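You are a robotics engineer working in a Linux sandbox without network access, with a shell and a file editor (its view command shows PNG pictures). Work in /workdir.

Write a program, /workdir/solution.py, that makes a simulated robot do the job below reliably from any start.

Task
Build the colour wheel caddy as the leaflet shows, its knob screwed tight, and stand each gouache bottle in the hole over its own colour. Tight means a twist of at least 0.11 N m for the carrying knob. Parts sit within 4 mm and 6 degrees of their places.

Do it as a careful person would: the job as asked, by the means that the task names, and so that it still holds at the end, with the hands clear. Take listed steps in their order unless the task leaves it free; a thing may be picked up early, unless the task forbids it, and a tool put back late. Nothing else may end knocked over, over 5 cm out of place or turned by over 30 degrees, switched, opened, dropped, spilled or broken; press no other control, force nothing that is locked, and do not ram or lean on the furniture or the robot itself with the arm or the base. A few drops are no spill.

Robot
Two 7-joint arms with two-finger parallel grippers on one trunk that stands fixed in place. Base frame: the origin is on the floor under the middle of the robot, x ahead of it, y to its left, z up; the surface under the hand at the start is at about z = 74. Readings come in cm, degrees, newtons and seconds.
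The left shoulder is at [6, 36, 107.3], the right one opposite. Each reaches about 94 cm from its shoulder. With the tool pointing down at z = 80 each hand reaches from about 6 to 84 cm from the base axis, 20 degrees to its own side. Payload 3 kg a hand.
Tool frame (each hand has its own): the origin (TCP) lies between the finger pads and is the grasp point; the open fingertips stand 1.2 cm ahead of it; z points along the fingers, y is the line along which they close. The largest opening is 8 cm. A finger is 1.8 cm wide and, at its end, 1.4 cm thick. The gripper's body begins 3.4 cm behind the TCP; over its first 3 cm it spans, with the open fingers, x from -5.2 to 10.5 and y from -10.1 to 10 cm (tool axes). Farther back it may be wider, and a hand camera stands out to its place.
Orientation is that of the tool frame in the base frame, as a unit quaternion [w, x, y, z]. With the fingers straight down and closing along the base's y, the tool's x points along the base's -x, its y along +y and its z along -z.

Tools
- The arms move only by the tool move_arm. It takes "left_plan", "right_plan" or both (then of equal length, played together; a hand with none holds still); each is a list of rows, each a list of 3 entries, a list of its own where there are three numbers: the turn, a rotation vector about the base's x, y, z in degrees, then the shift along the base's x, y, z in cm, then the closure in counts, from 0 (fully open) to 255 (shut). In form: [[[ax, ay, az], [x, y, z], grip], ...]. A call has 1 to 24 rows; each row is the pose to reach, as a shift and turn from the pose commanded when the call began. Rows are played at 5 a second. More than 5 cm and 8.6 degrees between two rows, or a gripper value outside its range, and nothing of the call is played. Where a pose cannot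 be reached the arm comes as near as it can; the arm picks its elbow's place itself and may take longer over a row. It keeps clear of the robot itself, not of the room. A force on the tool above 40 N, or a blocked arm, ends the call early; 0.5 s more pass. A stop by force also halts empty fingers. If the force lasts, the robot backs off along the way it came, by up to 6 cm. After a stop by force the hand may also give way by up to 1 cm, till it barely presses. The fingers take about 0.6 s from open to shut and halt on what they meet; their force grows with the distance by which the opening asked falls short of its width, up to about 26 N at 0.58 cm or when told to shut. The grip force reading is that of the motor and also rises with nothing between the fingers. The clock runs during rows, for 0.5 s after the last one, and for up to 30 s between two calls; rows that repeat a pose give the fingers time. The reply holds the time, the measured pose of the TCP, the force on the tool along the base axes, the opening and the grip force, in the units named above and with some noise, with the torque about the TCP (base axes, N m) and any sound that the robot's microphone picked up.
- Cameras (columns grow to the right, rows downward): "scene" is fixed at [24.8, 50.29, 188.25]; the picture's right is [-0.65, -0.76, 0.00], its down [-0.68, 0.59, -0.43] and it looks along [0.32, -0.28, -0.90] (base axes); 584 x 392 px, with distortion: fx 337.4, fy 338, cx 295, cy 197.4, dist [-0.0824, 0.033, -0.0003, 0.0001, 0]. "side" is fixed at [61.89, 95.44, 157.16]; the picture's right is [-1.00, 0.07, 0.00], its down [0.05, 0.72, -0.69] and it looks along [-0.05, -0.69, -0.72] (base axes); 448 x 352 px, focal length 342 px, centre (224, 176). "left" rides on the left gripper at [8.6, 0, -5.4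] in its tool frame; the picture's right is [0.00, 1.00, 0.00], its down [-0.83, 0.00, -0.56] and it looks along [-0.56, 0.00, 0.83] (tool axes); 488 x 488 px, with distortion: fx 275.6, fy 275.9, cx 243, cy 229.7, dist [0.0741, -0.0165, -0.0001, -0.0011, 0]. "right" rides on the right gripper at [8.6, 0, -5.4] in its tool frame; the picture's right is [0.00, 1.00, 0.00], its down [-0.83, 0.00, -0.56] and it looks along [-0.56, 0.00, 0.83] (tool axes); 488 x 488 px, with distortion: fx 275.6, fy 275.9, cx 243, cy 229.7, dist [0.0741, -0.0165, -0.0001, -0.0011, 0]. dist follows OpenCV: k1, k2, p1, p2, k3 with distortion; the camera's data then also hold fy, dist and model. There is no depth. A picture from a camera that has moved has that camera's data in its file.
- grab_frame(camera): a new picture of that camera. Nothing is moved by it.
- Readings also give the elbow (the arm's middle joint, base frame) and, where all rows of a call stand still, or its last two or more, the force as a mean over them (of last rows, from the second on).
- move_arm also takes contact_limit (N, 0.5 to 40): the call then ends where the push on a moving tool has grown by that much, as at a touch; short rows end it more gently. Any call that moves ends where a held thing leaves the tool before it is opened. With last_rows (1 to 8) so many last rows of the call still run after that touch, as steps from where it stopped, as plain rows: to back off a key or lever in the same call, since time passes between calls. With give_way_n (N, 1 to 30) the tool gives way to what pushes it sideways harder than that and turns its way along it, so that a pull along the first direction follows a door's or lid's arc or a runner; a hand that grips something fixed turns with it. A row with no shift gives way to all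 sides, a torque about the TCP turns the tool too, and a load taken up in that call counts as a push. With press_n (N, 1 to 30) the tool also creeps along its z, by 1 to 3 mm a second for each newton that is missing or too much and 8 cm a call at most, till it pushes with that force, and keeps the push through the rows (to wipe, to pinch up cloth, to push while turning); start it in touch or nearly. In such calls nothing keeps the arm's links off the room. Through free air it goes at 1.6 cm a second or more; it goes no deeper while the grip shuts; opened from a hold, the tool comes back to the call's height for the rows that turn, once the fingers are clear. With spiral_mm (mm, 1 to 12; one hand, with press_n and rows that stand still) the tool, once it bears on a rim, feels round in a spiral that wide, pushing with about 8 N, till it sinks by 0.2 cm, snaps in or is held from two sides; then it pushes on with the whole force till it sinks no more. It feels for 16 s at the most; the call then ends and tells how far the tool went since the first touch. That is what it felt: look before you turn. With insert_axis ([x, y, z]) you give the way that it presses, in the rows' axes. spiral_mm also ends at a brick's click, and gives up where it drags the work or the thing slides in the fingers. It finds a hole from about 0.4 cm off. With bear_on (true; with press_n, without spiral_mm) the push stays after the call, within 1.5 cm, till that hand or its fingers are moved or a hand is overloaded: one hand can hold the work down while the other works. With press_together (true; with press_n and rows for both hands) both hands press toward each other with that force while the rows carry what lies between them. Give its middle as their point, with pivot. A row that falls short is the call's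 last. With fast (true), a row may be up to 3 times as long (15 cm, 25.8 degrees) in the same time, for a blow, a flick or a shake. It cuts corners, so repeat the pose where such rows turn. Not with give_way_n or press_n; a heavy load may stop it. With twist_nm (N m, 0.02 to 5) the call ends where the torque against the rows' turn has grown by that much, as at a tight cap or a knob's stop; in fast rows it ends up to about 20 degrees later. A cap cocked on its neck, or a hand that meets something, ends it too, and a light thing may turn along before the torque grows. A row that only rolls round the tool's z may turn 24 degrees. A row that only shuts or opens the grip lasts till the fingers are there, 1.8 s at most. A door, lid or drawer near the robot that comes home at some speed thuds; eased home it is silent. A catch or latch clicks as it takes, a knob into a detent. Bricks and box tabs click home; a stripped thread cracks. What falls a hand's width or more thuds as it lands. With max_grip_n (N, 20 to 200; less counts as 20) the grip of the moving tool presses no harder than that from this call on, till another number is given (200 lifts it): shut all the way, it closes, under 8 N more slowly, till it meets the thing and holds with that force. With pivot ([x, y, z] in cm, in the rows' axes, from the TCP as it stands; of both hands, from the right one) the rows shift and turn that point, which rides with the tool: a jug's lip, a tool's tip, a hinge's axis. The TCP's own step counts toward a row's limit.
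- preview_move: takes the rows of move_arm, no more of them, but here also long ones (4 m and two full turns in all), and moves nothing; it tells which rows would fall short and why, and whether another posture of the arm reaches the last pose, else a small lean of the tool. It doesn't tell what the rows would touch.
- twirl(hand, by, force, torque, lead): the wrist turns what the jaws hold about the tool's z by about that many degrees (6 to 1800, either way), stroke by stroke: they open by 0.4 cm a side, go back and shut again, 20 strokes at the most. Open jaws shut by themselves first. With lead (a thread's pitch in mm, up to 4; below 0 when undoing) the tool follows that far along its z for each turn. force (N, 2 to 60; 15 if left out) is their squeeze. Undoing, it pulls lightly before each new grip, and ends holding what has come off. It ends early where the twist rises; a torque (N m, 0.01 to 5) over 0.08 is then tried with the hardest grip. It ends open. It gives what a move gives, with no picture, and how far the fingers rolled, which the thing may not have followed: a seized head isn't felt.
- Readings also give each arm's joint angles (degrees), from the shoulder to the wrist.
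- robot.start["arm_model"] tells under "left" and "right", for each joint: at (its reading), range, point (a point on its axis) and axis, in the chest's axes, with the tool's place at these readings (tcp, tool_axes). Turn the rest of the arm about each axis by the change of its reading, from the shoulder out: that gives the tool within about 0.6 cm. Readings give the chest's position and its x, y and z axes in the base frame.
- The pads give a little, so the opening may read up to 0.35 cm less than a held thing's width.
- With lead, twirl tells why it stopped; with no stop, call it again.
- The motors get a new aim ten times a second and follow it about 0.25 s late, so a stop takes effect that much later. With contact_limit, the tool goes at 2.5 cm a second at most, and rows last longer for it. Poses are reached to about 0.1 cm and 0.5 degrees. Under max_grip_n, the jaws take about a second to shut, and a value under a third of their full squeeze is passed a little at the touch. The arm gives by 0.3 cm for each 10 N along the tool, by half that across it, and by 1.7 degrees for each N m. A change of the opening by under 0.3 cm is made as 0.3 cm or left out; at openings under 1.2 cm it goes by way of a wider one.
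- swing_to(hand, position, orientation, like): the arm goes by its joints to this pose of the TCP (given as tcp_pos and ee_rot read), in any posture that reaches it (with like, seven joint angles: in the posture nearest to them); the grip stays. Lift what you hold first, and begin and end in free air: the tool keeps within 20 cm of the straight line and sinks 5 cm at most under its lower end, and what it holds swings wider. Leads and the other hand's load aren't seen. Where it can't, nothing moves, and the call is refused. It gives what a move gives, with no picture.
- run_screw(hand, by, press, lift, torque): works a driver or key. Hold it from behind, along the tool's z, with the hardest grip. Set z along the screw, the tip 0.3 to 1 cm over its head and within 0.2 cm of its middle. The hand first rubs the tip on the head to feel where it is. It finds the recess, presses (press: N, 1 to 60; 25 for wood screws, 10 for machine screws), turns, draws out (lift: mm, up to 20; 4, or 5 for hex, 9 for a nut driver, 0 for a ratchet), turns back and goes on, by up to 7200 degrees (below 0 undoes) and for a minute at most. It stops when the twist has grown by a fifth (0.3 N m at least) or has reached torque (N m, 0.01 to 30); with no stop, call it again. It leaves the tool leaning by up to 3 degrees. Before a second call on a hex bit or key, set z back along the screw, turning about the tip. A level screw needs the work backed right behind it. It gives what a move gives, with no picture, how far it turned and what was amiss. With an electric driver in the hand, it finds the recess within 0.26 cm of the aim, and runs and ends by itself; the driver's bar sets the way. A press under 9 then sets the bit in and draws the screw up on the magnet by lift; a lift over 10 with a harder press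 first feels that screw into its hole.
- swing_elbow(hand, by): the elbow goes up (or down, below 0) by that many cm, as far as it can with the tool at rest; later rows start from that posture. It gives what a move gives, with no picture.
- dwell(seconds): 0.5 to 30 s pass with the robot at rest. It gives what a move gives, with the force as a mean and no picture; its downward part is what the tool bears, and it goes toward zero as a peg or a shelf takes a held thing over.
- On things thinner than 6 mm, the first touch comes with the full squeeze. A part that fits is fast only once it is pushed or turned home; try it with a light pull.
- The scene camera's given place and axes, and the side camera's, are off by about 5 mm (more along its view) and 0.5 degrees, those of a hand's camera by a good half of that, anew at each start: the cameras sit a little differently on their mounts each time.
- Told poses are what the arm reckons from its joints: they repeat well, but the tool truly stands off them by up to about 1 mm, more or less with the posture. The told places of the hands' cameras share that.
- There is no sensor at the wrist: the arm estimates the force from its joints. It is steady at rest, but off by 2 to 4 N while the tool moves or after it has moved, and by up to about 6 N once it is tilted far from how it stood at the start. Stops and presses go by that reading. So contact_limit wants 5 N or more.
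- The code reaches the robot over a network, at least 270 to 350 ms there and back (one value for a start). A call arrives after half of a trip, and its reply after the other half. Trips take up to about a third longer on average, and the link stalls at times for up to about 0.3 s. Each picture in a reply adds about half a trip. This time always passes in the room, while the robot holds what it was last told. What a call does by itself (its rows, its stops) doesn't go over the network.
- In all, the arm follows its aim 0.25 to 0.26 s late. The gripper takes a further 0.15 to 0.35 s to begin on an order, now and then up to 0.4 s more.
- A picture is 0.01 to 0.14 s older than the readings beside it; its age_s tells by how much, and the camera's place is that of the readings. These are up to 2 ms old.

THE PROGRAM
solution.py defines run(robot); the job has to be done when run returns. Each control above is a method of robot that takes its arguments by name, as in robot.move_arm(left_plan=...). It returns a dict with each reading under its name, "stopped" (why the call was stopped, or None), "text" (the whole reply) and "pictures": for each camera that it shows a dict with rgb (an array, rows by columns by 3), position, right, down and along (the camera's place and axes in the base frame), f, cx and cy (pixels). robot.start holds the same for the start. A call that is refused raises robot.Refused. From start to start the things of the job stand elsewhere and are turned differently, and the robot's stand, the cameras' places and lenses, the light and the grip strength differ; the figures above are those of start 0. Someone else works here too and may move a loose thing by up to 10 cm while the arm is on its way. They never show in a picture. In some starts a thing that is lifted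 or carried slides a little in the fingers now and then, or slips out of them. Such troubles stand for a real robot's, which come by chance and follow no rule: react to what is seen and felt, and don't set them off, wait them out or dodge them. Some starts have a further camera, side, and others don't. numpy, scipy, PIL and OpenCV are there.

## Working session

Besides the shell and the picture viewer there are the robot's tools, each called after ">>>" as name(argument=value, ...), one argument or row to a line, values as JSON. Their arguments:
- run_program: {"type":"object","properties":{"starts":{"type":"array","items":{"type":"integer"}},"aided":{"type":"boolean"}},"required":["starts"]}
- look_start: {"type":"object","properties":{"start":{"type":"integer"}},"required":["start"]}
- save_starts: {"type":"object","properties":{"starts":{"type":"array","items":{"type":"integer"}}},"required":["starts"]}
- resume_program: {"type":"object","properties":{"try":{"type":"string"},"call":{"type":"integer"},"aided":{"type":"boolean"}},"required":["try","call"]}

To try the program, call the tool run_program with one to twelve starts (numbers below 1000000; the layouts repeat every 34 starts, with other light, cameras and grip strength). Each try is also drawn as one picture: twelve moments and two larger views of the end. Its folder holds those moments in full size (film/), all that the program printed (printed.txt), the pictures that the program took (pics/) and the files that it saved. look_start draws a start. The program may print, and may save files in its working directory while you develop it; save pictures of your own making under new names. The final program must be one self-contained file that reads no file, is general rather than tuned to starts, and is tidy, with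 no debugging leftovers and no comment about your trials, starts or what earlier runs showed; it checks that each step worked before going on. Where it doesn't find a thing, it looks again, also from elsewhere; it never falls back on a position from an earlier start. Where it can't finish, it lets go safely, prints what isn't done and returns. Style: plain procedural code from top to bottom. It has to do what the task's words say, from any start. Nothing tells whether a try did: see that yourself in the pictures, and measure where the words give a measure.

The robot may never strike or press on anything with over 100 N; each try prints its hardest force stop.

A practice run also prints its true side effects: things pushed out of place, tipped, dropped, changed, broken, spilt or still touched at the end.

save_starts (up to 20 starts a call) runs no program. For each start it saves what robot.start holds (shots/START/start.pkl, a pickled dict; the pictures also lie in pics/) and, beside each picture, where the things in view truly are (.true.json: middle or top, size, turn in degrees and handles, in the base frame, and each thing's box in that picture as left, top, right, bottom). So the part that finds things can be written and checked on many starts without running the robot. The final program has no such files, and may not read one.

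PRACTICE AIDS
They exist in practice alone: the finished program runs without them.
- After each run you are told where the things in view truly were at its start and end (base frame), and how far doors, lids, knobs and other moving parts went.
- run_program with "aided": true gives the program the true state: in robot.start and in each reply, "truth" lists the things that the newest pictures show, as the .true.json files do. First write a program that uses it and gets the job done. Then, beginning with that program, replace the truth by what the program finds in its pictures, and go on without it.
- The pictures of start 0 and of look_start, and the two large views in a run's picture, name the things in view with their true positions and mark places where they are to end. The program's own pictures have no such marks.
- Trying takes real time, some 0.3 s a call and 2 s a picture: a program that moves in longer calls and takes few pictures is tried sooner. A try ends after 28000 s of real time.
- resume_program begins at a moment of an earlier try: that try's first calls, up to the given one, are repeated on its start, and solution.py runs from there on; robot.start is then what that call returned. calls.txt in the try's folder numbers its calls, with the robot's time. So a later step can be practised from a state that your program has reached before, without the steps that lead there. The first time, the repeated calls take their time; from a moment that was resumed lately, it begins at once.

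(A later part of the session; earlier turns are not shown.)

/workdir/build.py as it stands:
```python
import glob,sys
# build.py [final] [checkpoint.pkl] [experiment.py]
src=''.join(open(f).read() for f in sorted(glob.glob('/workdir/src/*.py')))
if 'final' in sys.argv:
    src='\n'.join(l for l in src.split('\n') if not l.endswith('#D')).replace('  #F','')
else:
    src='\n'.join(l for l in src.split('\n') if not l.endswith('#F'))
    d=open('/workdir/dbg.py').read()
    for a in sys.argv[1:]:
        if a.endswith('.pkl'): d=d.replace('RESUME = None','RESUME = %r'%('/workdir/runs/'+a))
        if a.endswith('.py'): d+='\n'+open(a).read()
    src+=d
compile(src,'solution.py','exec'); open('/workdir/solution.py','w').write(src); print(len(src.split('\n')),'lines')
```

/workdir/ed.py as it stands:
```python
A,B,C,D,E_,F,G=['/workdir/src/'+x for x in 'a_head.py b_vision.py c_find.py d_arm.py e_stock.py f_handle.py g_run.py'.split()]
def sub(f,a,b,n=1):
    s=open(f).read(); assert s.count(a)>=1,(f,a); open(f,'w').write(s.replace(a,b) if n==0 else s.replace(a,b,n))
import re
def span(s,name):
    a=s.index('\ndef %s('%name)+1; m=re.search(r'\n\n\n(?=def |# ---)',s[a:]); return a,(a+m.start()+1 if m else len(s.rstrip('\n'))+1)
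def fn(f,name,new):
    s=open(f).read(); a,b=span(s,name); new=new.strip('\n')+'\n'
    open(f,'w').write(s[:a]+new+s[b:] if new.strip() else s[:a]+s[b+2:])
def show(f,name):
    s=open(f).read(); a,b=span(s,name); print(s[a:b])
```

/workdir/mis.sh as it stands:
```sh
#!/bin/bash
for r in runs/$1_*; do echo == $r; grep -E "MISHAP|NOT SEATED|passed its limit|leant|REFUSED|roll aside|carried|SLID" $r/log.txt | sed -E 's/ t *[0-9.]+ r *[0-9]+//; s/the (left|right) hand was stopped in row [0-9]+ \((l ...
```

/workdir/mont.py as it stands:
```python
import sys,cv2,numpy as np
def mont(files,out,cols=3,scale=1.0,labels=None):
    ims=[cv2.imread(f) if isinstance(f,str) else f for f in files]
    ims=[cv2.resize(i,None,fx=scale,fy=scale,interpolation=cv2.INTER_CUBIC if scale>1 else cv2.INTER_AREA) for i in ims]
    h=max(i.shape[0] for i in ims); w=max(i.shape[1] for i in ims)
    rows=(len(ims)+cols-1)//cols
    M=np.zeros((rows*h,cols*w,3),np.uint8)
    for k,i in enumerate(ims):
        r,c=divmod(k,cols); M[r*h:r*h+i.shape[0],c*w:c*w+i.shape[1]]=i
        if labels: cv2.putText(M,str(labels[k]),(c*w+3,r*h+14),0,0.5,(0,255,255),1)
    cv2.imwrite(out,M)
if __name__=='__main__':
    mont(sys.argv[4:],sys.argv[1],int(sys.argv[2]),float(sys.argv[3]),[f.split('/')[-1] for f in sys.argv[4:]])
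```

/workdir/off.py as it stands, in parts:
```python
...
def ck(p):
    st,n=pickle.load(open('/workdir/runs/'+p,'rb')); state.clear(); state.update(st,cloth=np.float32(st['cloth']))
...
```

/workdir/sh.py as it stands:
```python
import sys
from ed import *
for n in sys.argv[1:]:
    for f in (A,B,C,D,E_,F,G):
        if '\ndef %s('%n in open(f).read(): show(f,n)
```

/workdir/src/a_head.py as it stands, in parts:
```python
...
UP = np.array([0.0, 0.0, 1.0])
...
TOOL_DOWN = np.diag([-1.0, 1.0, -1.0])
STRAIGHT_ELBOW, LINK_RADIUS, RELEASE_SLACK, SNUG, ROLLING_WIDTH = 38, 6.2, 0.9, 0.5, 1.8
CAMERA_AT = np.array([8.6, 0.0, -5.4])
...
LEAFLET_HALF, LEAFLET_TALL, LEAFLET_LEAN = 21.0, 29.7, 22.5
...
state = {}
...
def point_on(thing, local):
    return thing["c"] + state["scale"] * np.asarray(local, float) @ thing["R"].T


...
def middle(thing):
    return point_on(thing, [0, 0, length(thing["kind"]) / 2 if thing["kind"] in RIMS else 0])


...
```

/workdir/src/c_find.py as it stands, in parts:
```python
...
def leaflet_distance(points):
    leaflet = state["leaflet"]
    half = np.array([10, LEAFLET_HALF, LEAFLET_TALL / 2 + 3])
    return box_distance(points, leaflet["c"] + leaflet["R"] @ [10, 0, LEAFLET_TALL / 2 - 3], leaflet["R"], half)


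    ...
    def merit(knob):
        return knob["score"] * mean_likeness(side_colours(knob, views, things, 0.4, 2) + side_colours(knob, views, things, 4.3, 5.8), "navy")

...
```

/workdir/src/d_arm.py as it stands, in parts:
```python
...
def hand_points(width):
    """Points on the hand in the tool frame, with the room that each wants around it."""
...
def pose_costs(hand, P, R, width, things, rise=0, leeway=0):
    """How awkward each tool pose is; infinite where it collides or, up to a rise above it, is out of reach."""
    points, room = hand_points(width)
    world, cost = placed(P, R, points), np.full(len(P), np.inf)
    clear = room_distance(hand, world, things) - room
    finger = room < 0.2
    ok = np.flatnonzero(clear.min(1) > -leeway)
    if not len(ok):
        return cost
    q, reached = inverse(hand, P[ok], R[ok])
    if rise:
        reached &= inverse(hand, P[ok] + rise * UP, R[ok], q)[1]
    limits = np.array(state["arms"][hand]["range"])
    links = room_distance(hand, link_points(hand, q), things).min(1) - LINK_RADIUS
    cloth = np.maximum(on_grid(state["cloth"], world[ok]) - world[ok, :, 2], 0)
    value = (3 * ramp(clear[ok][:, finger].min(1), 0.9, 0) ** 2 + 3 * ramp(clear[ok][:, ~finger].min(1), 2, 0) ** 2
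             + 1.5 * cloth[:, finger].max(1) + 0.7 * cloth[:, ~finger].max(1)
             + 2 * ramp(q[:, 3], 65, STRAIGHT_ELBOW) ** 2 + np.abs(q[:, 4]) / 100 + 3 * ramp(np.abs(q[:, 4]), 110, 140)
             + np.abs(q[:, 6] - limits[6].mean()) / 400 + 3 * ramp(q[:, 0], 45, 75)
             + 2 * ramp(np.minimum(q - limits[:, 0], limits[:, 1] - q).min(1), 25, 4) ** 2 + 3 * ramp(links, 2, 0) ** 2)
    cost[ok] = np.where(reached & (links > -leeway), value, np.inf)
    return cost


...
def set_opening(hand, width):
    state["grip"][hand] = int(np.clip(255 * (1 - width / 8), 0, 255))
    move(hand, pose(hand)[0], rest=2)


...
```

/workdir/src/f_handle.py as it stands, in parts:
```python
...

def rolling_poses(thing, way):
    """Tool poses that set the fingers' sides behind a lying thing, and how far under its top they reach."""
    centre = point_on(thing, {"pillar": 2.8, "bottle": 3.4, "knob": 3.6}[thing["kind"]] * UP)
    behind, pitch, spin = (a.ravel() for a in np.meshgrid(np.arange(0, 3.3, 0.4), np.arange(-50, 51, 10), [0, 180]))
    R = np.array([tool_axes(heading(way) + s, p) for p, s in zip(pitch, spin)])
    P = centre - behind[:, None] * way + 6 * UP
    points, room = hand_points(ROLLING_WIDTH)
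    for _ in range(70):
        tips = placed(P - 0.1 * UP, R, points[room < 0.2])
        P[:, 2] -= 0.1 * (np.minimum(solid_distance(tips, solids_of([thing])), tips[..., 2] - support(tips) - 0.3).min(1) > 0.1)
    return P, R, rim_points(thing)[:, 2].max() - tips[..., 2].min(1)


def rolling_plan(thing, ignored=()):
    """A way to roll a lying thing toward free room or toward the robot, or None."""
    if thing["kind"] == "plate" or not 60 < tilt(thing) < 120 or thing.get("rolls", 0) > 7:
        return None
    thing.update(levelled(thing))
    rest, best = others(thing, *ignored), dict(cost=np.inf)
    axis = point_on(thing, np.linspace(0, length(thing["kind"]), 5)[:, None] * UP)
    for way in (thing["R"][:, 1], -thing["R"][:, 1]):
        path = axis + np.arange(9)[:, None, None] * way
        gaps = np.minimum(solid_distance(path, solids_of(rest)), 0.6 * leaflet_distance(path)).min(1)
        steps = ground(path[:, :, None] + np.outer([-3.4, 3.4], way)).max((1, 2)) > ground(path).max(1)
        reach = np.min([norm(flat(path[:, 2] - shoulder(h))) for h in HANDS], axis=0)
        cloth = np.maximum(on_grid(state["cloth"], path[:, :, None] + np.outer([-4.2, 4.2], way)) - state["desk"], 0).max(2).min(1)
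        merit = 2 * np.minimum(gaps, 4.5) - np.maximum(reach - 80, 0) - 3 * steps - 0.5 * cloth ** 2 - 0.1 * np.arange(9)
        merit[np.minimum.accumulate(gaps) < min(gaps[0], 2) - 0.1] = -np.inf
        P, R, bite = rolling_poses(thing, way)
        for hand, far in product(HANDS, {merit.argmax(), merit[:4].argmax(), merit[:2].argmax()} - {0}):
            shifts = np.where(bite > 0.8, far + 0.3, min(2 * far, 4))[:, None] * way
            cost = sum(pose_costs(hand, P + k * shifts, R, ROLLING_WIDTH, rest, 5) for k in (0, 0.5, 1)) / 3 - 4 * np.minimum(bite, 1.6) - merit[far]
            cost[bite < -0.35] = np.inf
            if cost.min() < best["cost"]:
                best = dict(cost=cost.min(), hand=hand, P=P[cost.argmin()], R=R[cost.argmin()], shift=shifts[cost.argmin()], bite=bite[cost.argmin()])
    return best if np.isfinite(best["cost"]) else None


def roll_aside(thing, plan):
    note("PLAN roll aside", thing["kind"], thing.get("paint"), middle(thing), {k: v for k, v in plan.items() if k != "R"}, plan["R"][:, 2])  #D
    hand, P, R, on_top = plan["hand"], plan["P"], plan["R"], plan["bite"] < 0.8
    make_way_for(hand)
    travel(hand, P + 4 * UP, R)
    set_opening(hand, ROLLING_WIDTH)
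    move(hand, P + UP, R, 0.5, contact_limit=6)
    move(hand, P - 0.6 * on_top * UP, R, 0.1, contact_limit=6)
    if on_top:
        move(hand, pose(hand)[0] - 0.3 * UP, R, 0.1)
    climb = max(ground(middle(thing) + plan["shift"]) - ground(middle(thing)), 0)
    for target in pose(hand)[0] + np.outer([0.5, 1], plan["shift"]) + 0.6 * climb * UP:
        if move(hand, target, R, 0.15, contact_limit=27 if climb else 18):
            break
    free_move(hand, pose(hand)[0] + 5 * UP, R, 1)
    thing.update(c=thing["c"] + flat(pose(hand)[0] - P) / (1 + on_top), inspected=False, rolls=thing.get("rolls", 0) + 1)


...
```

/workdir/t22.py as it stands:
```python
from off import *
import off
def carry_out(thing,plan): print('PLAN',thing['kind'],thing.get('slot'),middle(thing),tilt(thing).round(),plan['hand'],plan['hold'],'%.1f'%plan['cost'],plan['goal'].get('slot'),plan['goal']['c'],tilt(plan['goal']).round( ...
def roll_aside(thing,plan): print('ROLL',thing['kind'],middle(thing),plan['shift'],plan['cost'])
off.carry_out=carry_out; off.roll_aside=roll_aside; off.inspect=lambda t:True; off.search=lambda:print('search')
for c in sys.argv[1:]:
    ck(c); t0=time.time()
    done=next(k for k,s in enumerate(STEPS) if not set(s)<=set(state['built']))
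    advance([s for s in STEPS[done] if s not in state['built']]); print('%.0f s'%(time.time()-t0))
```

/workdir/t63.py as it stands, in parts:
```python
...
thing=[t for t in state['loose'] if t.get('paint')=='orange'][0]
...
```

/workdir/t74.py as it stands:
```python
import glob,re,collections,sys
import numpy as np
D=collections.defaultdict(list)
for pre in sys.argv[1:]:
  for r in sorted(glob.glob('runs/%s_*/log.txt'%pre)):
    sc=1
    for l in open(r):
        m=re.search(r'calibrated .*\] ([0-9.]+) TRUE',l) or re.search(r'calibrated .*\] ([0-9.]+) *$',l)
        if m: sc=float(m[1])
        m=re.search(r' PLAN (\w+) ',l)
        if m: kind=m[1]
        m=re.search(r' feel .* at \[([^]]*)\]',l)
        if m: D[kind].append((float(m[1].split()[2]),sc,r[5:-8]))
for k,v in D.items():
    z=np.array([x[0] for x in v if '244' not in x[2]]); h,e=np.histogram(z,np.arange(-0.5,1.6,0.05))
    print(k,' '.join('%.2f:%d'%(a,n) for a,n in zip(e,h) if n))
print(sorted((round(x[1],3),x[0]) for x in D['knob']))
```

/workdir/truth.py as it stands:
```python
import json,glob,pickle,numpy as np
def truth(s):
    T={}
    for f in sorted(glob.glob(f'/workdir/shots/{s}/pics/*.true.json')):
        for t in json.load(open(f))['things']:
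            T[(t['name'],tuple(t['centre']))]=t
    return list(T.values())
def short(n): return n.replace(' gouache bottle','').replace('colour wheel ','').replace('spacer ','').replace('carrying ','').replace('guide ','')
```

```bash
cd /workdir; ./mis.sh 058 220; python3 t74.py 058
```

```text
== runs/058_start209
 187 MISHAP the pillar has slipped out of the fingers
 636 hold bottle SLID 2.17 [-0.83  0.01  2.  ] turn [-0.21  0.16 -0.07] score 0.75/0.76 gain 0.46/-0.45 TRUE[red e[-0.07  0.03  2.08] tilt 0.1/0]
 760 PLAN roll aside bottle pink [ 93.14 -31.47  76.18] {'cost': (-11.380283217422742), 'hand': 'right', 'P': ([ 94.97, -29.69,  77.88]), 'shift': ([-8.26, -0.85, -0.  ]), 'bite': (1.353304408247098)} [ 0.76  0.08 -0.64]
== runs/058_start227
 219 MISHAP the plate is not where it was
 283 MISHAP the knob has slipped out of the fingers
 703 REFUSED [ 45.  44.   0.  64. -21.  73. -84.] [21. 24.  0. 98. 23. 52. 99.] [43.3, 44.0, 2.6, 63.9, -22.7, 73.6, -83.2]
== runs/058_start244
 158 hold pillar SLID 0.10 [ 0.04 -0.01  0.07] turn [ 0.17 -0.38  0.1 ] score 0.73/0.75 gain 0.24/-0.39 TRUE[spacer e[0.03 0.07 0.17] tilt 0.4/0]
 226 hold plate SLID 0.65 [-0.04 -0.    0.31] turn [-0.   -0.41 -3.1 ] score 0.89/0.93 gain 0.75/-0.70 TRUE[guide e[0.01 0.08 0.36] tilt 0.0/0]
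 554 hold bottle SLID 0.91 [-0.36  0.02  0.48] turn [-0.1  -3.54  0.3 ] score 0.61/0.60 gain 0.56/-0.40 TRUE[red e[0.02 0.06 0.35] tilt 89.9/94]
 733 MISHAP the held thing left the tool
 734 MISHAP the bottle has slipped out of the fingers
== runs/058_start252
== runs/058_start257
 454 hold bottle SLID 0.69 [-0.05 -0.    0.5 ] turn [-0.05 -2.11  0.07] score 0.57/0.63 gain 0.37/-0.40 TRUE[red e[ 0.06 -0.07  0.28] tilt 90.1/94]
 487 hold bottle SLID 0.38 [-0.33  0.02  0.14] turn [-0.08 -0.46 -0.32] score 0.56/0.62 gain 0.14/-0.25 TRUE[red e[0.14 0.06 0.41] tilt 0.3/1]
 711 MISHAP the bottle has slipped out of the fingers
 737 MISHAP there is no way to bring the bottle to its place
 753 MISHAP there is no way to bring the bottle to its place
 767 MISHAP there is no way to bring the bottle to its place
 781 MISHAP there is no way to bring the bottle to its place
 795 MISHAP there is no way to bring the bottle to its place
 809 MISHAP there is no way to bring the bottle to its place
 823 MISHAP there is no way to bring the bottle to its place
== runs/058_start258
 485 REFUSED [  30.   54.    0.   58.   -7.   49. -161.] [ 9. 45.  0. 68. 19. 77. 59.] [29.1, 53.9, 1.6, 58.7, -8.7, 48.4, -160.2]
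== runs/058_start259
 131 hold pillar SLID 0.18 [0.09 0.   0.14] turn [ 0.01  0.93 -0.  ] score 0.68/0.79 gain 0.26/-0.41 TRUE[spacer e[-0.09 -0.01  0.21] tilt 0.1/0]
 387 REFUSED [ -2.  48.   0.  50.  20. 104.  44.] [ 50.  56.  -0.  40. -30.  79. -96.] [-2.2, 47.6, 0.4, 50.1, 20.0, 104.2, 44.3]
 388 MISHAP the bottle has slipped out of the fingers
 521 hold bottle SLID 0.16 [-0.03  0.05  0.01] turn [-0.15 -1.24 -0.56] score 0.65/0.69 gain 0.18/-0.25 TRUE[green e[-0.02 -0.02  0.04] tilt 0.2/0]
 585 MISHAP the bottle has slipped out of the fingers
 622 hold bottle SLID 0.32 [-0.21 -0.02  0.1 ] turn [0.02 1.47 0.08] score 0.69/0.63 gain 0.43/-0.39 TRUE[yellow e[0.06 0.13 0.4 ] tilt 0.1/1]
 738 MISHAP the bottle has slipped out of the fingers
 766 MISHAP the bottle has slipped out of the fingers
 796 hold bottle SLID 0.64 [-0.25 -0.03  0.54] turn [0.3  0.78 0.05] score 0.76/0.71 gain 0.43/-0.44 TRUE[blue e[ 0.05 -0.04  0.51] tilt 0.0/0]
 870 hold bottle SLID 0.48 [-0.2  -0.    0.28] turn [0.06 1.66 0.21] score 0.65/0.66 gain 0.43/-0.45 TRUE[purple e[ 0.15 -0.24  0.31] tilt 0.3/2]
== runs/058_start260
 416 REFUSED [ 25.  45.   0.  69. -46.  93. -57.] [23. 57.  0. 51. 54. 76. 78.] [24.8, 44.7, -0.1, 68.7, -45.8, 93.0, -56.8]
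 418 REFUSED [24. 51.  0. 60.  4. 85. 11.] [23. 57.  0. 51. 54. 76. 78.] [22.3, 51.2, 2.3, 59.1, 2.4, 85.0, 11.4]
 623 MISHAP the bottle has slipped out of the fingers
 656 MISHAP the bottle has slipped out of the fingers
== runs/058_start261
 585 MISHAP the bottle has slipped out of the fingers
 606 MISHAP no clear way for the right hand
 634 MISHAP the bottle has slipped out of the fingers
 635 REFUSED [ 57.  10.   2. 138. -26.  23.  64.] [ -5. -49.   0. 120.  -0. 109.  -5.] [56.7, 10.0, 1.6, 137.5, -25.9, 22.7, 63.6]
 760 REFUSED [ 45.  44.   0.  64. -20.  73. -84.] [ 21.  24.   0.  98.  23.  52. 100.] [43.1, 44.3, 2.7, 63.3, -22.4, 73.7, -83.2]
== runs/058_start262
 443 REFUSED [ 25.  44.  -0.  70. -56.  72. -73.] [24. 52.  0. 57. 56. 67. 82.] [26.2, 44.4, -1.2, 69.9, -55.1, 71.6, -73.0]
 444 REFUSED [ 25.  44.  -0.  70. -56.  72. -73.] [24. 48.  0. 64.  0. 69.  5.] [26.2, 44.4, -1.2, 69.9, -55.1, 71.6, -73.0]
 447 REFUSED [24. 48.  0. 64.  0. 69.  5.] [24. 52.  0. 57. 56. 67. 82.] [24.1, 48.4, 0.7, 63.6, -0.6, 69.4, 5.0]
== runs/058_start263
== runs/058_start264
 465 hold bottle SLID 0.47 [-0.09 -0.03  0.21] turn [ 0.03 -2.85 -0.08] score 0.52/0.63 gain 0.20/-0.27 TRUE[red e[-0.    0.03  0.1 ] tilt 90.2/93]
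 560 MISHAP the bottle has slipped out of the fingers
 642 REFUSED [  19.   52.    0.   71.  -26.   24. -141.] [45. 32.  0. 92. 26. 85. 36.] [13.8, 52.3, 7.5, 69.7, -35.6, 26.5, -136.8]
 646 hold bottle SLID 0.50 [-0.21 -0.01  0.29] turn [-0.02 -1.71  0.02] score 0.64/0.70 gain 0.37/-0.45 TRUE[green e[-0.09  0.04  0.39] tilt 89.9/92]
 805 hold bottle SLID 0.39 [-0.15 -0.01  0.34] turn [0.09 0.36 0.01] score 0.66/0.70 gain 0.14/-0.28 TRUE[pink e[0.1  0.   0.34] tilt 0.2/0]
 832 REFUSED [  20.   35.    0.   89.   -6.   27. -171.] [ 8. 39.  0. 69. 18. 96. 36.] [18.6, 34.6, 1.2, 89.1, -7.2, 26.6, -170.0]
pillar -0.15:2 -0.10:6 -0.05:13 -0.00:18 0.05:3 0.10:1 0.25:1 0.50:2 0.55:1 0.60:1 0.75:1
plate -0.05:4 -0.00:7
knob 0.40:2 0.50:1 0.60:3 0.70:1 0.75:2 0.85:2 0.95:2 1.00:4
bottle -0.20:1 -0.15:2 -0.10:4 -0.05:23 -0.00:27 0.05:24 0.10:1 0.15:1
[(0.933, 0.43), (0.938, 0.64), (0.938, 0.96), (0.938, 1.01), (0.938, 1.02), (0.939, 0.6), (0.939, 0.98), (0.939, 1.0), (0.939, 1.02), (0.947, 0.53), (0.962, 0.74), (0.97, 0.75), (0.977, 0.61), (0.989, 0.44), (0.993, 0.85), (0.994, 0.76), (0.998, 0.88), (1.005, 0.75)]
```

View /workdir/runs/058_start257/film.png

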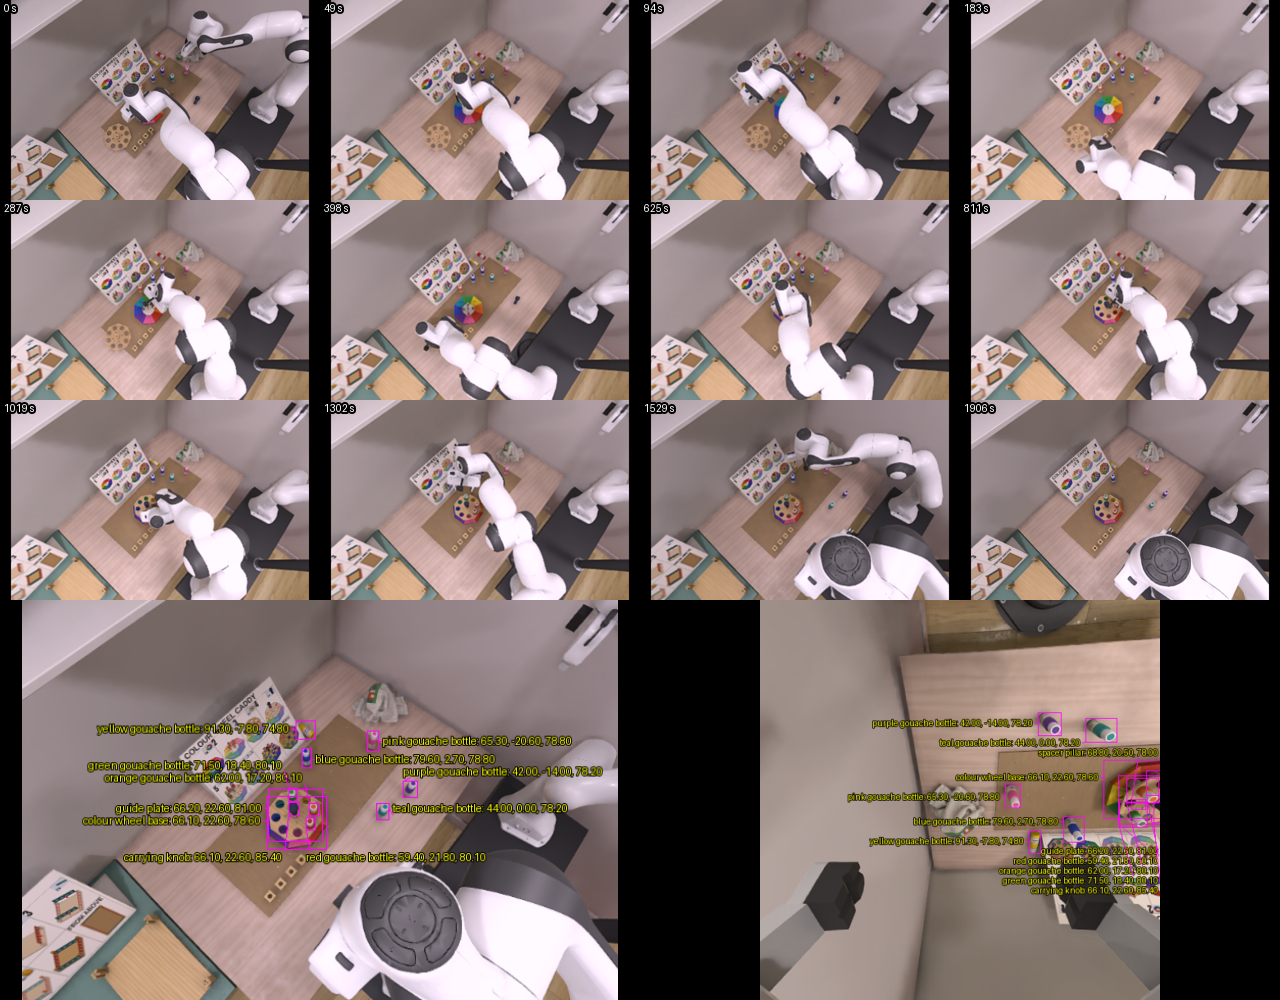

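```bash
cd /workdir && grep -E "PLAN|MISHAP" runs/058_start257/log.txt | cut -c1-200 | tail -22; awk '$1>=694 && $1<=712' runs/058_start257/log.txt | cut -c1-200; cat pm.py; ls runs/058_start257/c_07*
```

```text
 187 t 326.7 r 473 PLAN pillar None [60.97  0.97 76.65] tilt 0 left ((4.5, -30, 0, 1.8), (315)) cost 1.4 pillar 4 [63.41 24.86 75.17] 0.0
 224 t 388.3 r 529 PLAN plate None [68.24 51.57 74.37] tilt 0 left ((1.25, 0, 0, 1.6), (270)) cost 1.1 plate [65.88 22.54 80.53] 0.0
 260 t 466.4 r 701 PLAN knob None [44.09 -7.5  74.85] tilt 79 right ((5.1, 68, 0.1, 2.0), (180)) cost 5.8 None [ 42.   -10.    73.23] 0.0
 293 t 541.4 r 811 PLAN knob None [ 41.95 -10.01  76.78] tilt 0 left ((5.2, 0, 0, 1.8), (270)) cost 1.1 knob [65.87 22.53 82.14] 0.0
 398 t 758.3 r1118 PLAN bottle orange [80.79 15.19 78.85] tilt 0 left ((9.0, 20, 0, 1.8), (165)) cost 1.4 orange [61.61 17.58 75.08] 0.0
 437 t 834.5 r1202 PLAN bottle red [ 92.62 -19.64  74.81] tilt 90 right ((2.6, 120, 0.48, 2.0), (180)) cost 14.1 None [48.99 -0.   74.81] 90.0
 471 t 898.3 r1264 PLAN bottle red [44.27 -0.03 74.81] tilt 90 right ((5.9, 75, 0.48, 2.0), (180)) cost 6.4 None [44.   -8.   73.23] 0.0
 504 t 968.4 r1321 PLAN bottle red [44.04 -8.04 78.22] tilt 0 left ((9.0, -30, 0, 1.8), (285)) cost 1.8 red [59.44 21.81 75.07] 0.0
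 551 t1072.7 r1420 PLAN bottle green [ 79.82 -31.9   75.45] tilt 82 right ((2.6, 90, 0.48, 0.9), (173)) cost 13.6 None [48.99 -0.   74.81] 90.0
 584 t1131.8 r1578 PLAN bottle green [44.09  0.01 74.81] tilt 90 right ((5.9, 75, 0.48, 2.0), (180)) cost 6.4 None [ 44.   -14.    73.23] 0.0
 617 t1201.5 r1638 PLAN bottle green [ 44.04 -13.98  78.22] tilt 0 left ((9.0, 30, 0, 1.8), (120)) cost 2.1 green [71.46 18.39 75.08] 0.0
 650 t1269.0 r1747 PLAN bottle teal [69.15 -7.46 78.74] tilt 0 left ((9.0, 0, 0, 1.8), (285)) cost 4.0 None [44.    0.   73.23] 0.0
 675 t1336.5 r1827 PLAN bottle purple [78.73 -6.98 78.68] tilt 0 right ((9.0, 0, 0, 1.8), (60)) cost 4.7 None [ 42.   -14.    73.23] 0.0
 700 t1401.0 r1884 PLAN bottle yellow [ 91.59 -10.96  74.81] tilt 90 right ((1.3, 120, 0.48, 2.0), (180)) cost 11.9 None [46.99 14.   74.81] 90.0
 711 t1426.3 r1901 MISHAP the bottle has slipped out of the fingers at call 711
 737 t1492.0 r1987 MISHAP there is no way to bring the bottle to its place at call 737
 753 t1556.5 r2055 MISHAP there is no way to bring the bottle to its place at call 753
 767 t1620.3 r2123 MISHAP there is no way to bring the bottle to its place at call 767
 781 t1684.6 r2191 MISHAP there is no way to bring the bottle to its place at call 781
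 795 t1748.4 r2256 MISHAP there is no way to bring the bottle to its place at call 795
 809 t1812.0 r2320 MISHAP there is no way to bring the bottle to its place at call 809
 823 t1873.8 r2384 MISHAP there is no way to bring the bottle to its place at call 823
 694 t1391.8 r1871 move_arm {'contact_limit': 7} r [41.95, -13.92, 82.85] F [-0.9, -2.1, 0.1] w 2.42  
 695 t1394.7 r1873 move_arm {'contact_limit': 6} r [42.07, -13.91, 82.23] F [0.7, -0.4, -0.7] w 2.42 STOP stopped in row 10 (right hand): the force on the tool changed by as much as was asked; the com
 696 t1396.5 r1875 move_arm {'contact_limit': 6} r [42.04, -13.96, 82.22] F [0.4, -2.1, -0.5] w 2.42 STOP stopped in row 5 (right hand): the force on the tool changed by as much as was asked; the comm
 696 t1396.5 r1875 touch down [0.03 0.01 0.01]
 697 t1398.3 r1876 move_arm {} r [42.06, -13.94, 82.22] F [0.32, -1.8, -0.74] w 3.41  
 698 t1399.8 r1877 move_arm {} r [41.98, -13.98, 84.67] F [0.8, -0.5, -0.6] w 3.41  
 699 t1401.0 r1878 move_arm {} r [42.0, -13.96, 89.23] F [0.8, -2.3, -0.5] w 3.41  
 700 t1401.0 r1878 look right
 700 t1401.0 r1878 follow bottle purple [ 42.07 -13.97  78.17] moved [ 0.07  0.03 -0.05] tilt 0.0 score 0.63 TRUE[purple e[ 0.07  0.03 -0.03] tilt 0.0/0]
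 700 t1401.0 r1878 CHECKPOINT ['green']
 700 t1401.0 r1884 PLAN bottle yellow [ 91.59 -10.96  74.81] tilt 90 right ((1.3, 120, 0.48, 2.0), (180)) cost 11.9 None [46.99 14.   74.81] 90.0
 701 t1408.7 r1887 move_arm {} r [42.0, -13.96, 89.2] F [0.81, -2.21, -0.34] w 7.96  
 701 t1408.7 r1887 travel right [ 87.9  -11.13  84.58] level 13.5 detour 0 lean 0 room 2.8 q [  17.   59.   -0.   64.  -15.   28. -154.]
 702 t1412.3 r1889 swing_to {'hand': 'right'} r [87.87, -11.13, 88.08] F [2.3, -0.9, 1.3] w 7.96  
 703 t1414.3 r1890 move_arm {} r [87.96, -10.98, 84.7] F [-0.2, -0.5, -0.5] w 7.96  
 704 t1414.3 r1891 look right
 704 t1414.3 r1891 follow bottle yellow [ 91.68 -10.94  74.79] moved [ 0.09  0.01 -0.01] tilt 89.3 score 0.62 TRUE[yellow e[-0.02 -0.04 -0.01] tilt 89.3/90]
 705 t1417.3 r1893 move_arm {} r [88.01, -11.26, 78.55] F [1.1, -0.4, -0.7] w 5.17  
 706 t1417.3 r1893 look right
 706 t1417.3 r1894 follow bottle yellow [ 91.68 -10.98  74.78] moved [ 0.   -0.04 -0.03] tilt 89.2 score 0.59 TRUE[yellow e[-0.02 -0.08 -0.02] tilt 89.2/90]
 707 t1421.0 r1895 move_arm {'contact_limit': 9} r [87.96, -11.17, 75.25] F [1.3, 0.2, 1.3] w 5.17  
 708 t1421.0 r1896 look right
 708 t1421.0 r1896 at grip [-0.02  0.05  0.05] 0.50 TRUE[yellow e[-0.03 -0.04  0.05] tilt 88.6/90] tcp err [-0.04 -0.01 -0.04]
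 709 t1423.9 r1898 move_arm {} r [87.96, -11.15, 75.28] F [1.58, 0.62, 0.22] w 2.95  
 710 t1423.9 r1899 look right
 711 t1426.3 r1901 move_arm {} r [88.06, -11.1, 77.8] F [1.2, 0.2, 3.5] w 0.0 STOP stopped in row 2 (right hand): the held thing left the tool; the commanded pose is now the measured one 
 711 t1426.3 r1901 MISHAP the bottle has slipped out of the fingers at call 711
 711 t1426.3 r1901 CHECKPOINT ['green']
 712 t1428.8 r1903 move_arm {} r [88.03, -11.11, 77.78] F [1.59, -1.01, -0.17] w 7.99  
 712 t1428.8 r1903 travel right [ 79.54  -6.18 100.74] level 13.5 detour 0 lean 0 room 2.8 q [ 24.  47.  -0.  58. -11.  67.  58.]
import sys,cv2,numpy as np,glob,os
# pm.py run x0 y0 x1 y1 zoom calls...
run=sys.argv[1]; x0,y0,x1,y1=map(int,sys.argv[2:6]); z=float(sys.argv[6]); ims=[]
looks=[int(l[:5]) for l in open(f'/workdir/runs/{run}/log.txt') if ' look ' in l]
pics=sorted(glob.glob(f'/workdir/runs/{run}/pics/*.png'),key=lambda f:int(os.path.basename(f).split('_')[0]))[-len(looks):]
for n in sys.argv[7:]:
    k=int(np.argmin(np.abs(np.array(looks)-int(n))))
    im=cv2.resize(cv2.imread(pics[k])[y0:y1,x0:x1],None,fx=z,fy=z,interpolation=cv2.INTER_CUBIC); cv2.putText(im,str(looks[k]),(3,14),0,.5,(255,255,255)); ims.append(im)
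c=min(len(ims),max(1,1300//ims[0].shape[1]))
while len(ims)%c: ims.append(0*ims[0])
cv2.imwrite('/workdir/v/m.png',np.vstack([np.hstack(ims[i:i+c]) for i in range(0,len(ims),c)]))
runs/058_start257/c_0700.pkl
runs/058_start257/c_0711.pkl
runs/058_start257/c_0729.pkl
runs/058_start257/c_0737.pkl
runs/058_start257/c_0753.pkl
runs/058_start257/c_0767.pkl
runs/058_start257/c_0781.pkl
runs/058_start257/c_0795.pkl
```

```bash
cd /workdir && python3 pm.py 058_start257 0 0 488 488 0.88 704 708 714 716 718 733; awk '$1>=713 && $1<=737' runs/058_start257/log.txt | grep -E "yellow|PLAN" | cut -c1-200; cat > t78.py <<'E'
from off import *
ck('058_start257/c_0737.pkl')
for t in state['loose']: print(t['kind'],t.get('paint'),middle(t),t['R'][:,2],leaflet_distance(point_on(t,np.linspace(0,10,5)[:,None]*UP)))
l=state['leaflet']; print(l['c'],l['R']); print(l['c']+LEAFLET_HALF*l['R'][:,1],l['c']-LEAFLET_HALF*l['R'][:,1]); print(state['board']['c'],state['board']['R'],state['scale'])
E
python3 t78.py; python3 sh.py leaflet_distance ground support desk_floor
```

```text
 729 t1469.2 r1931 seated? yellow [ 0.   -0.05 -0.03] tilt 1.1 score 0.24 316 TRUE[orange e[ 4.96 -1.37 -0.11] tilt 1.1/0]
 729 t1469.2 r1936 stock bottle yellow 48 [91.26 -7.81 74.88] tilt 91 score 0.69 TRUE[yellow e[-0.04 -0.01  0.08] tilt 91.0/90]
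 737 t1492.0 r1950 follow bottle yellow [91.25 -7.82 74.92] moved [-0.01 -0.01  0.03] tilt 90.6 score 0.61 TRUE[yellow e[-0.05 -0.02  0.12] tilt 90.6/90]
bottle pink [ 65.31 -20.62  78.83] [0. 0. 1.] [26.06 26.75 27.64 28.59 29.56]
bottle blue [79.6   2.69 78.82] [0. 0. 1.] [ 7.64  8.75  9.87 10.98 12.09]
bottle teal [44.01  0.02 78.18] [0. 0. 1.] [41.56 41.96 42.5  43.17 43.98]
bottle purple [ 42.07 -13.97  78.17] [0. 0. 1.] [44.63 45.   45.5  46.13 46.89]
bottle yellow [91.25 -7.82 74.81] [1.   0.04 0.  ] [3.75 2.75 2.74 2.74 2.75]
[87.22 15.76 73.23] [[ 0.89 -0.05  0.45]
 [ 0.04  1.    0.02]
 [-0.45  0.    0.9 ]]
[86.25 36.73 73.3 ] [88.19 -5.22 73.16]
[67.42 14.78 73.83] [[ 1.   -0.05  0.  ]
 [ 0.05  1.    0.  ]
 [ 0.    0.    1.  ]] 0.9979943691392832
def leaflet_distance(points):
    leaflet = state["leaflet"]
    half = np.array([10, LEAFLET_HALF, LEAFLET_TALL / 2 + 3])
    return box_distance(points, leaflet["c"] + leaflet["R"] @ [10, 0, LEAFLET_TALL / 2 - 3], leaflet["R"], half)

def ground(points):
    """The height of the desk or the board under some points."""
    local = np.abs((points - state["board"]["c"]) @ state["board"]["R"])
    return state["desk"] + BOARD_THICK * (local[..., :2] < state["scale"] * np.array(BOARD_HALF)).all(-1)

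def support(points):
    """The height of the ground, or of the top of what is built, under some points."""
    top = (seat("plate") if "plate" in state["built"] else state["base"])["c"]
    return np.where((norm(flat(points - top)) < BASE_APOTHEM) & (points[..., 2] > top[2] - 1), top[2], ground(points))

def desk_floor(points=GRID):
    """The height of the desk or the board at some points; a floor is infinite where nothing can lie."""
    ahead, across, _ = np.moveaxis((points - state["board"]["c"]) @ state["board"]["R"], -1, 0)
    inside = (ahead > -DESK_FRONT) & (across > state["desk ends"][0] + 1) & (across < state["desk ends"][1] - 1)
    return np.where(inside & (leaflet_distance(flat(points) + (state["desk"] + 1) * UP) > 0.6), ground(points), np.inf)
```

View /workdir/v/m.png

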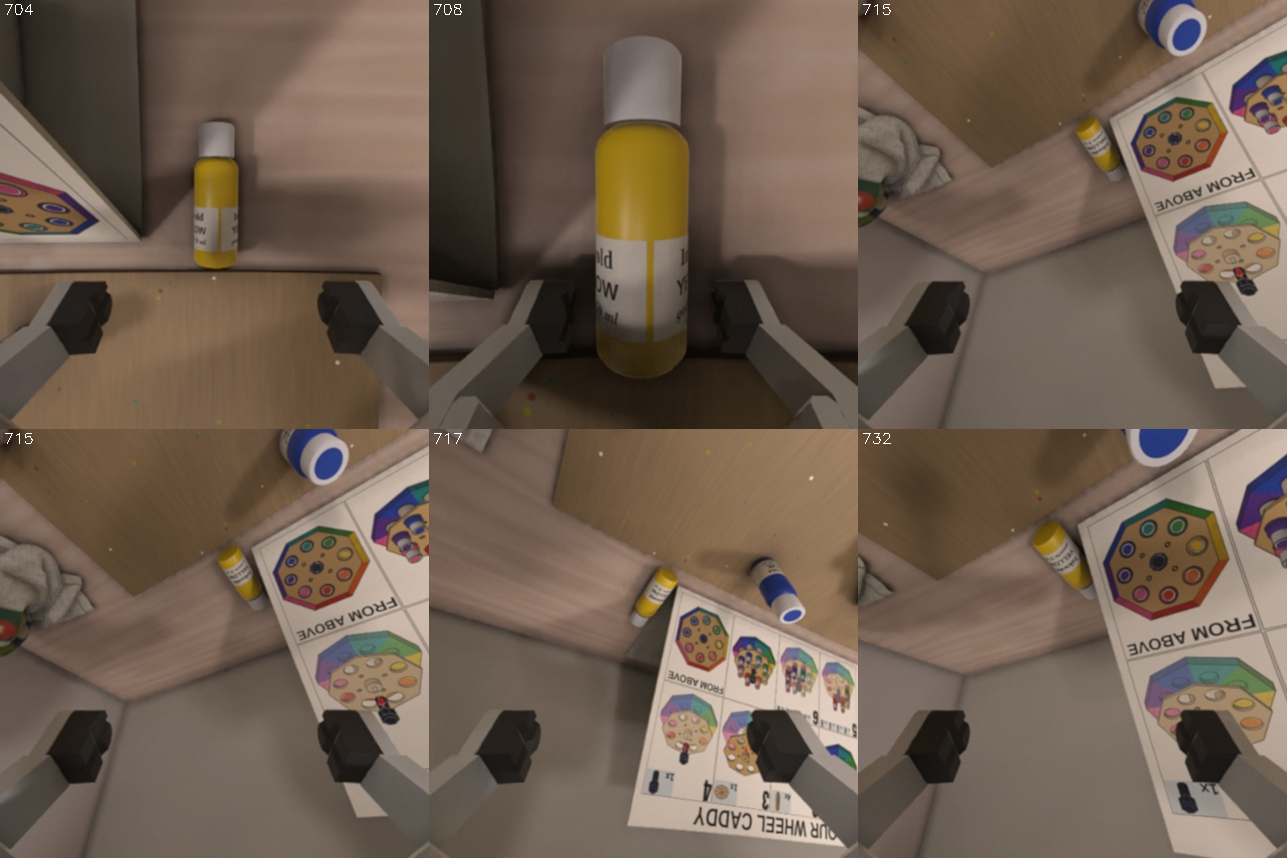

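```bash
cd /workdir && cat > e4.py <<'E'
from ed import *
sub(F,'''def rolling_poses(thing, way):
    """Tool poses that set the fingers' sides behind a lying thing, and how far under its top they reach."""''','''def rolling_poses(thing, way, yaw, width):
    """Tool poses that set the fingers onto or behind a lying thing, and how far under its top they reach."""''')
sub(F,"np.arange(-50, 51, 10), [0, 180]))","np.arange(-50, 51, 10), [yaw, yaw + 180]))")
sub(F,"points, room = hand_points(ROLLING_WIDTH)","points, room = hand_points(width)")
sub(F,'''    for way in (thing["R"][:, 1], -thing["R"][:, 1]):
''','''    for way, (yaw, width, dislike) in product((thing["R"][:, 1], -thing["R"][:, 1]), ((0, 1.8, 0), (90, 0, 6))):
''')
sub(F,"rolling_poses(thing, way)\n","rolling_poses(thing, way, yaw, width)\n")
sub(F,'''            cost = sum(pose_costs(hand, P + k * shifts, R, ROLLING_WIDTH, rest, 5) for k in (0, 0.5, 1)) / 3 - 4 * np.minimum(bite, 1.6) - merit[far]
            cost[bite < -0.35] = np.inf
            if cost.min() < best["cost"]:
                best = dict(cost=cost.min(), hand=hand, P=P[cost.argmin()], R=R[cost.argmin()], shift=shifts[cost.argmin()], bite=bite[cost.argmin()])
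''','''            cost = sum(pose_costs(hand, P + share * shifts, R, width, rest, 5) for share in (0, 0.5, 1)) / 3
            cost += np.where(bite < -0.35, np.inf, dislike - 4 * np.minimum(bite, 1.6) - merit[far])
            k = cost.argmin()
            if cost[k] < best["cost"]:
                best = dict(cost=cost[k], hand=hand, P=P[k], R=R[k], shift=shifts[k], bite=bite[k], width=width)
''')
sub(F,"set_opening(hand, ROLLING_WIDTH)",'set_opening(hand, plan["width"])')
sub(A,"STRAIGHT_ELBOW, LINK_RADIUS, RELEASE_SLACK, SNUG, ROLLING_WIDTH = 38, 6.2, 0.9, 0.5, 1.8","STRAIGHT_ELBOW, LINK_RADIUS, RELEASE_SLACK, SNUG = 38, 6.2, 0.9, 0.5")
E
python3 e4.py; grep -n ROLLING src/*.py; sed -i "s/plan\['shift'\],plan\['cost'\])/{k:v for k,v in plan.items() if k!='R'},plan['R'][:,2])/" t22.py; python3 t22.py 058_start257/c_0737.pkl; grep -n "" runs/058_start257/calls.txt | sed -n 727,731p | cut -c1-150
```

```text
PLAN bottle None [ 65.31 -20.62  78.83] 0.0 right ((9.0, 0, 0, 1.8), np.int64(60)) 4.1 None [ 46.   -28.    73.23] 0.0
50 s
727:727 1465.2 s grab_frame
728:728 1469.2 s swing_to
729:729 1469.6 s grab_frame
730:730 1478.6 s swing_to
731:731 1482.6 s swing_to
```

```bash
cd /workdir && python3 build.py 058_start257/c_0729.pkl
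```

```text
2325 lines
```

>>> resume_program(
  try="058_start257",
  call=729,
  aided=true,
)

```text
start 257: the program ran to its end; ended at 2169 s after 327 calls; force stops 0; side effects: none; picture: runs/059_start257/film.png
truly, at the start (base frame, cm): colour wheel base middle [65.8, 22.5, 78.6], turned 92.0 degrees; spacer pillar middle [44.4, 45.1, 76.0], turned 55.0 degrees; spacer pillar middle [51.4, 33.8, 76.6], turned -26.0 degrees; spacer pillar middle [49.5, 42.6, 76.6], turned 119.0 degrees; spacer pillar middle [60.9, 1.0, 76.6], turned -24.0 degrees; guide plate middle [68.2, 51.6, 74.9], turned 20.0 degrees; red gouache bottle middle [92.5, -19.6, 74.8], turned 93.0 degrees; orange gouache bottle middle [80.8, 15.2, 78.8], turned -42.0 degrees; yellow gouache bottle middle [91.7, -10.9, 74.8], turned 92.0 degrees; green gouache bottle middle [79.8, -31.8, 75.3], turned -85.0 degrees; teal gouache bottle middle [69.0, -7.4, 78.8], turned 113.0 degrees; blue gouache bottle middle [79.5, 2.7, 78.8], turned 5.0 degrees; purple gouache bottle middle [78.6, -6.9, 78.8], turned -89.0 degrees; pink gouache bottle middle [65.3, -20.5, 78.8], turned -23.0 degrees; carrying knob middle [44.0, -7.5, 74.8], turned -16.0 degrees; caddy project board middle [67.5, 14.9, 74.1], turned -87.0 degrees
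truly, at the end (base frame, cm): colour wheel base middle [66.1, 22.6, 78.6], turned 97.0 degrees; spacer pillar middle [68.8, 20.5, 78.0], turned -38.0 degrees; spacer pillar middle [68.2, 25.3, 78.0], turned 5.0 degrees; spacer pillar middle [64.0, 20.0, 78.0], turned 26.0 degrees; spacer pillar middle [63.5, 24.7, 78.0], turned -11.0 degrees; guide plate middle [66.2, 22.6, 81.0], turned 7.0 degrees; red gouache bottle middle [59.4, 21.8, 80.1], turned 31.0 degrees; orange gouache bottle middle [62.0, 17.2, 80.1], turned 66.0 degrees; yellow gouache bottle middle [67.0, 15.9, 80.1], turned -105.0 degrees; green gouache bottle middle [71.5, 18.4, 80.1], turned 47.0 degrees; teal gouache bottle middle [72.8, 23.5, 80.1], turned 16.0 degrees; blue gouache bottle middle [70.3, 27.9, 80.1], turned -111.0 degrees; purple gouache bottle middle [65.4, 29.3, 80.1], turned -123.0 degrees; pink gouache bottle middle [60.8, 26.8, 80.1], turned -6.0 degrees; carrying knob middle [66.1, 22.6, 85.4], turned -85.0 degrees
built 14 calls 1056 real 2030
```

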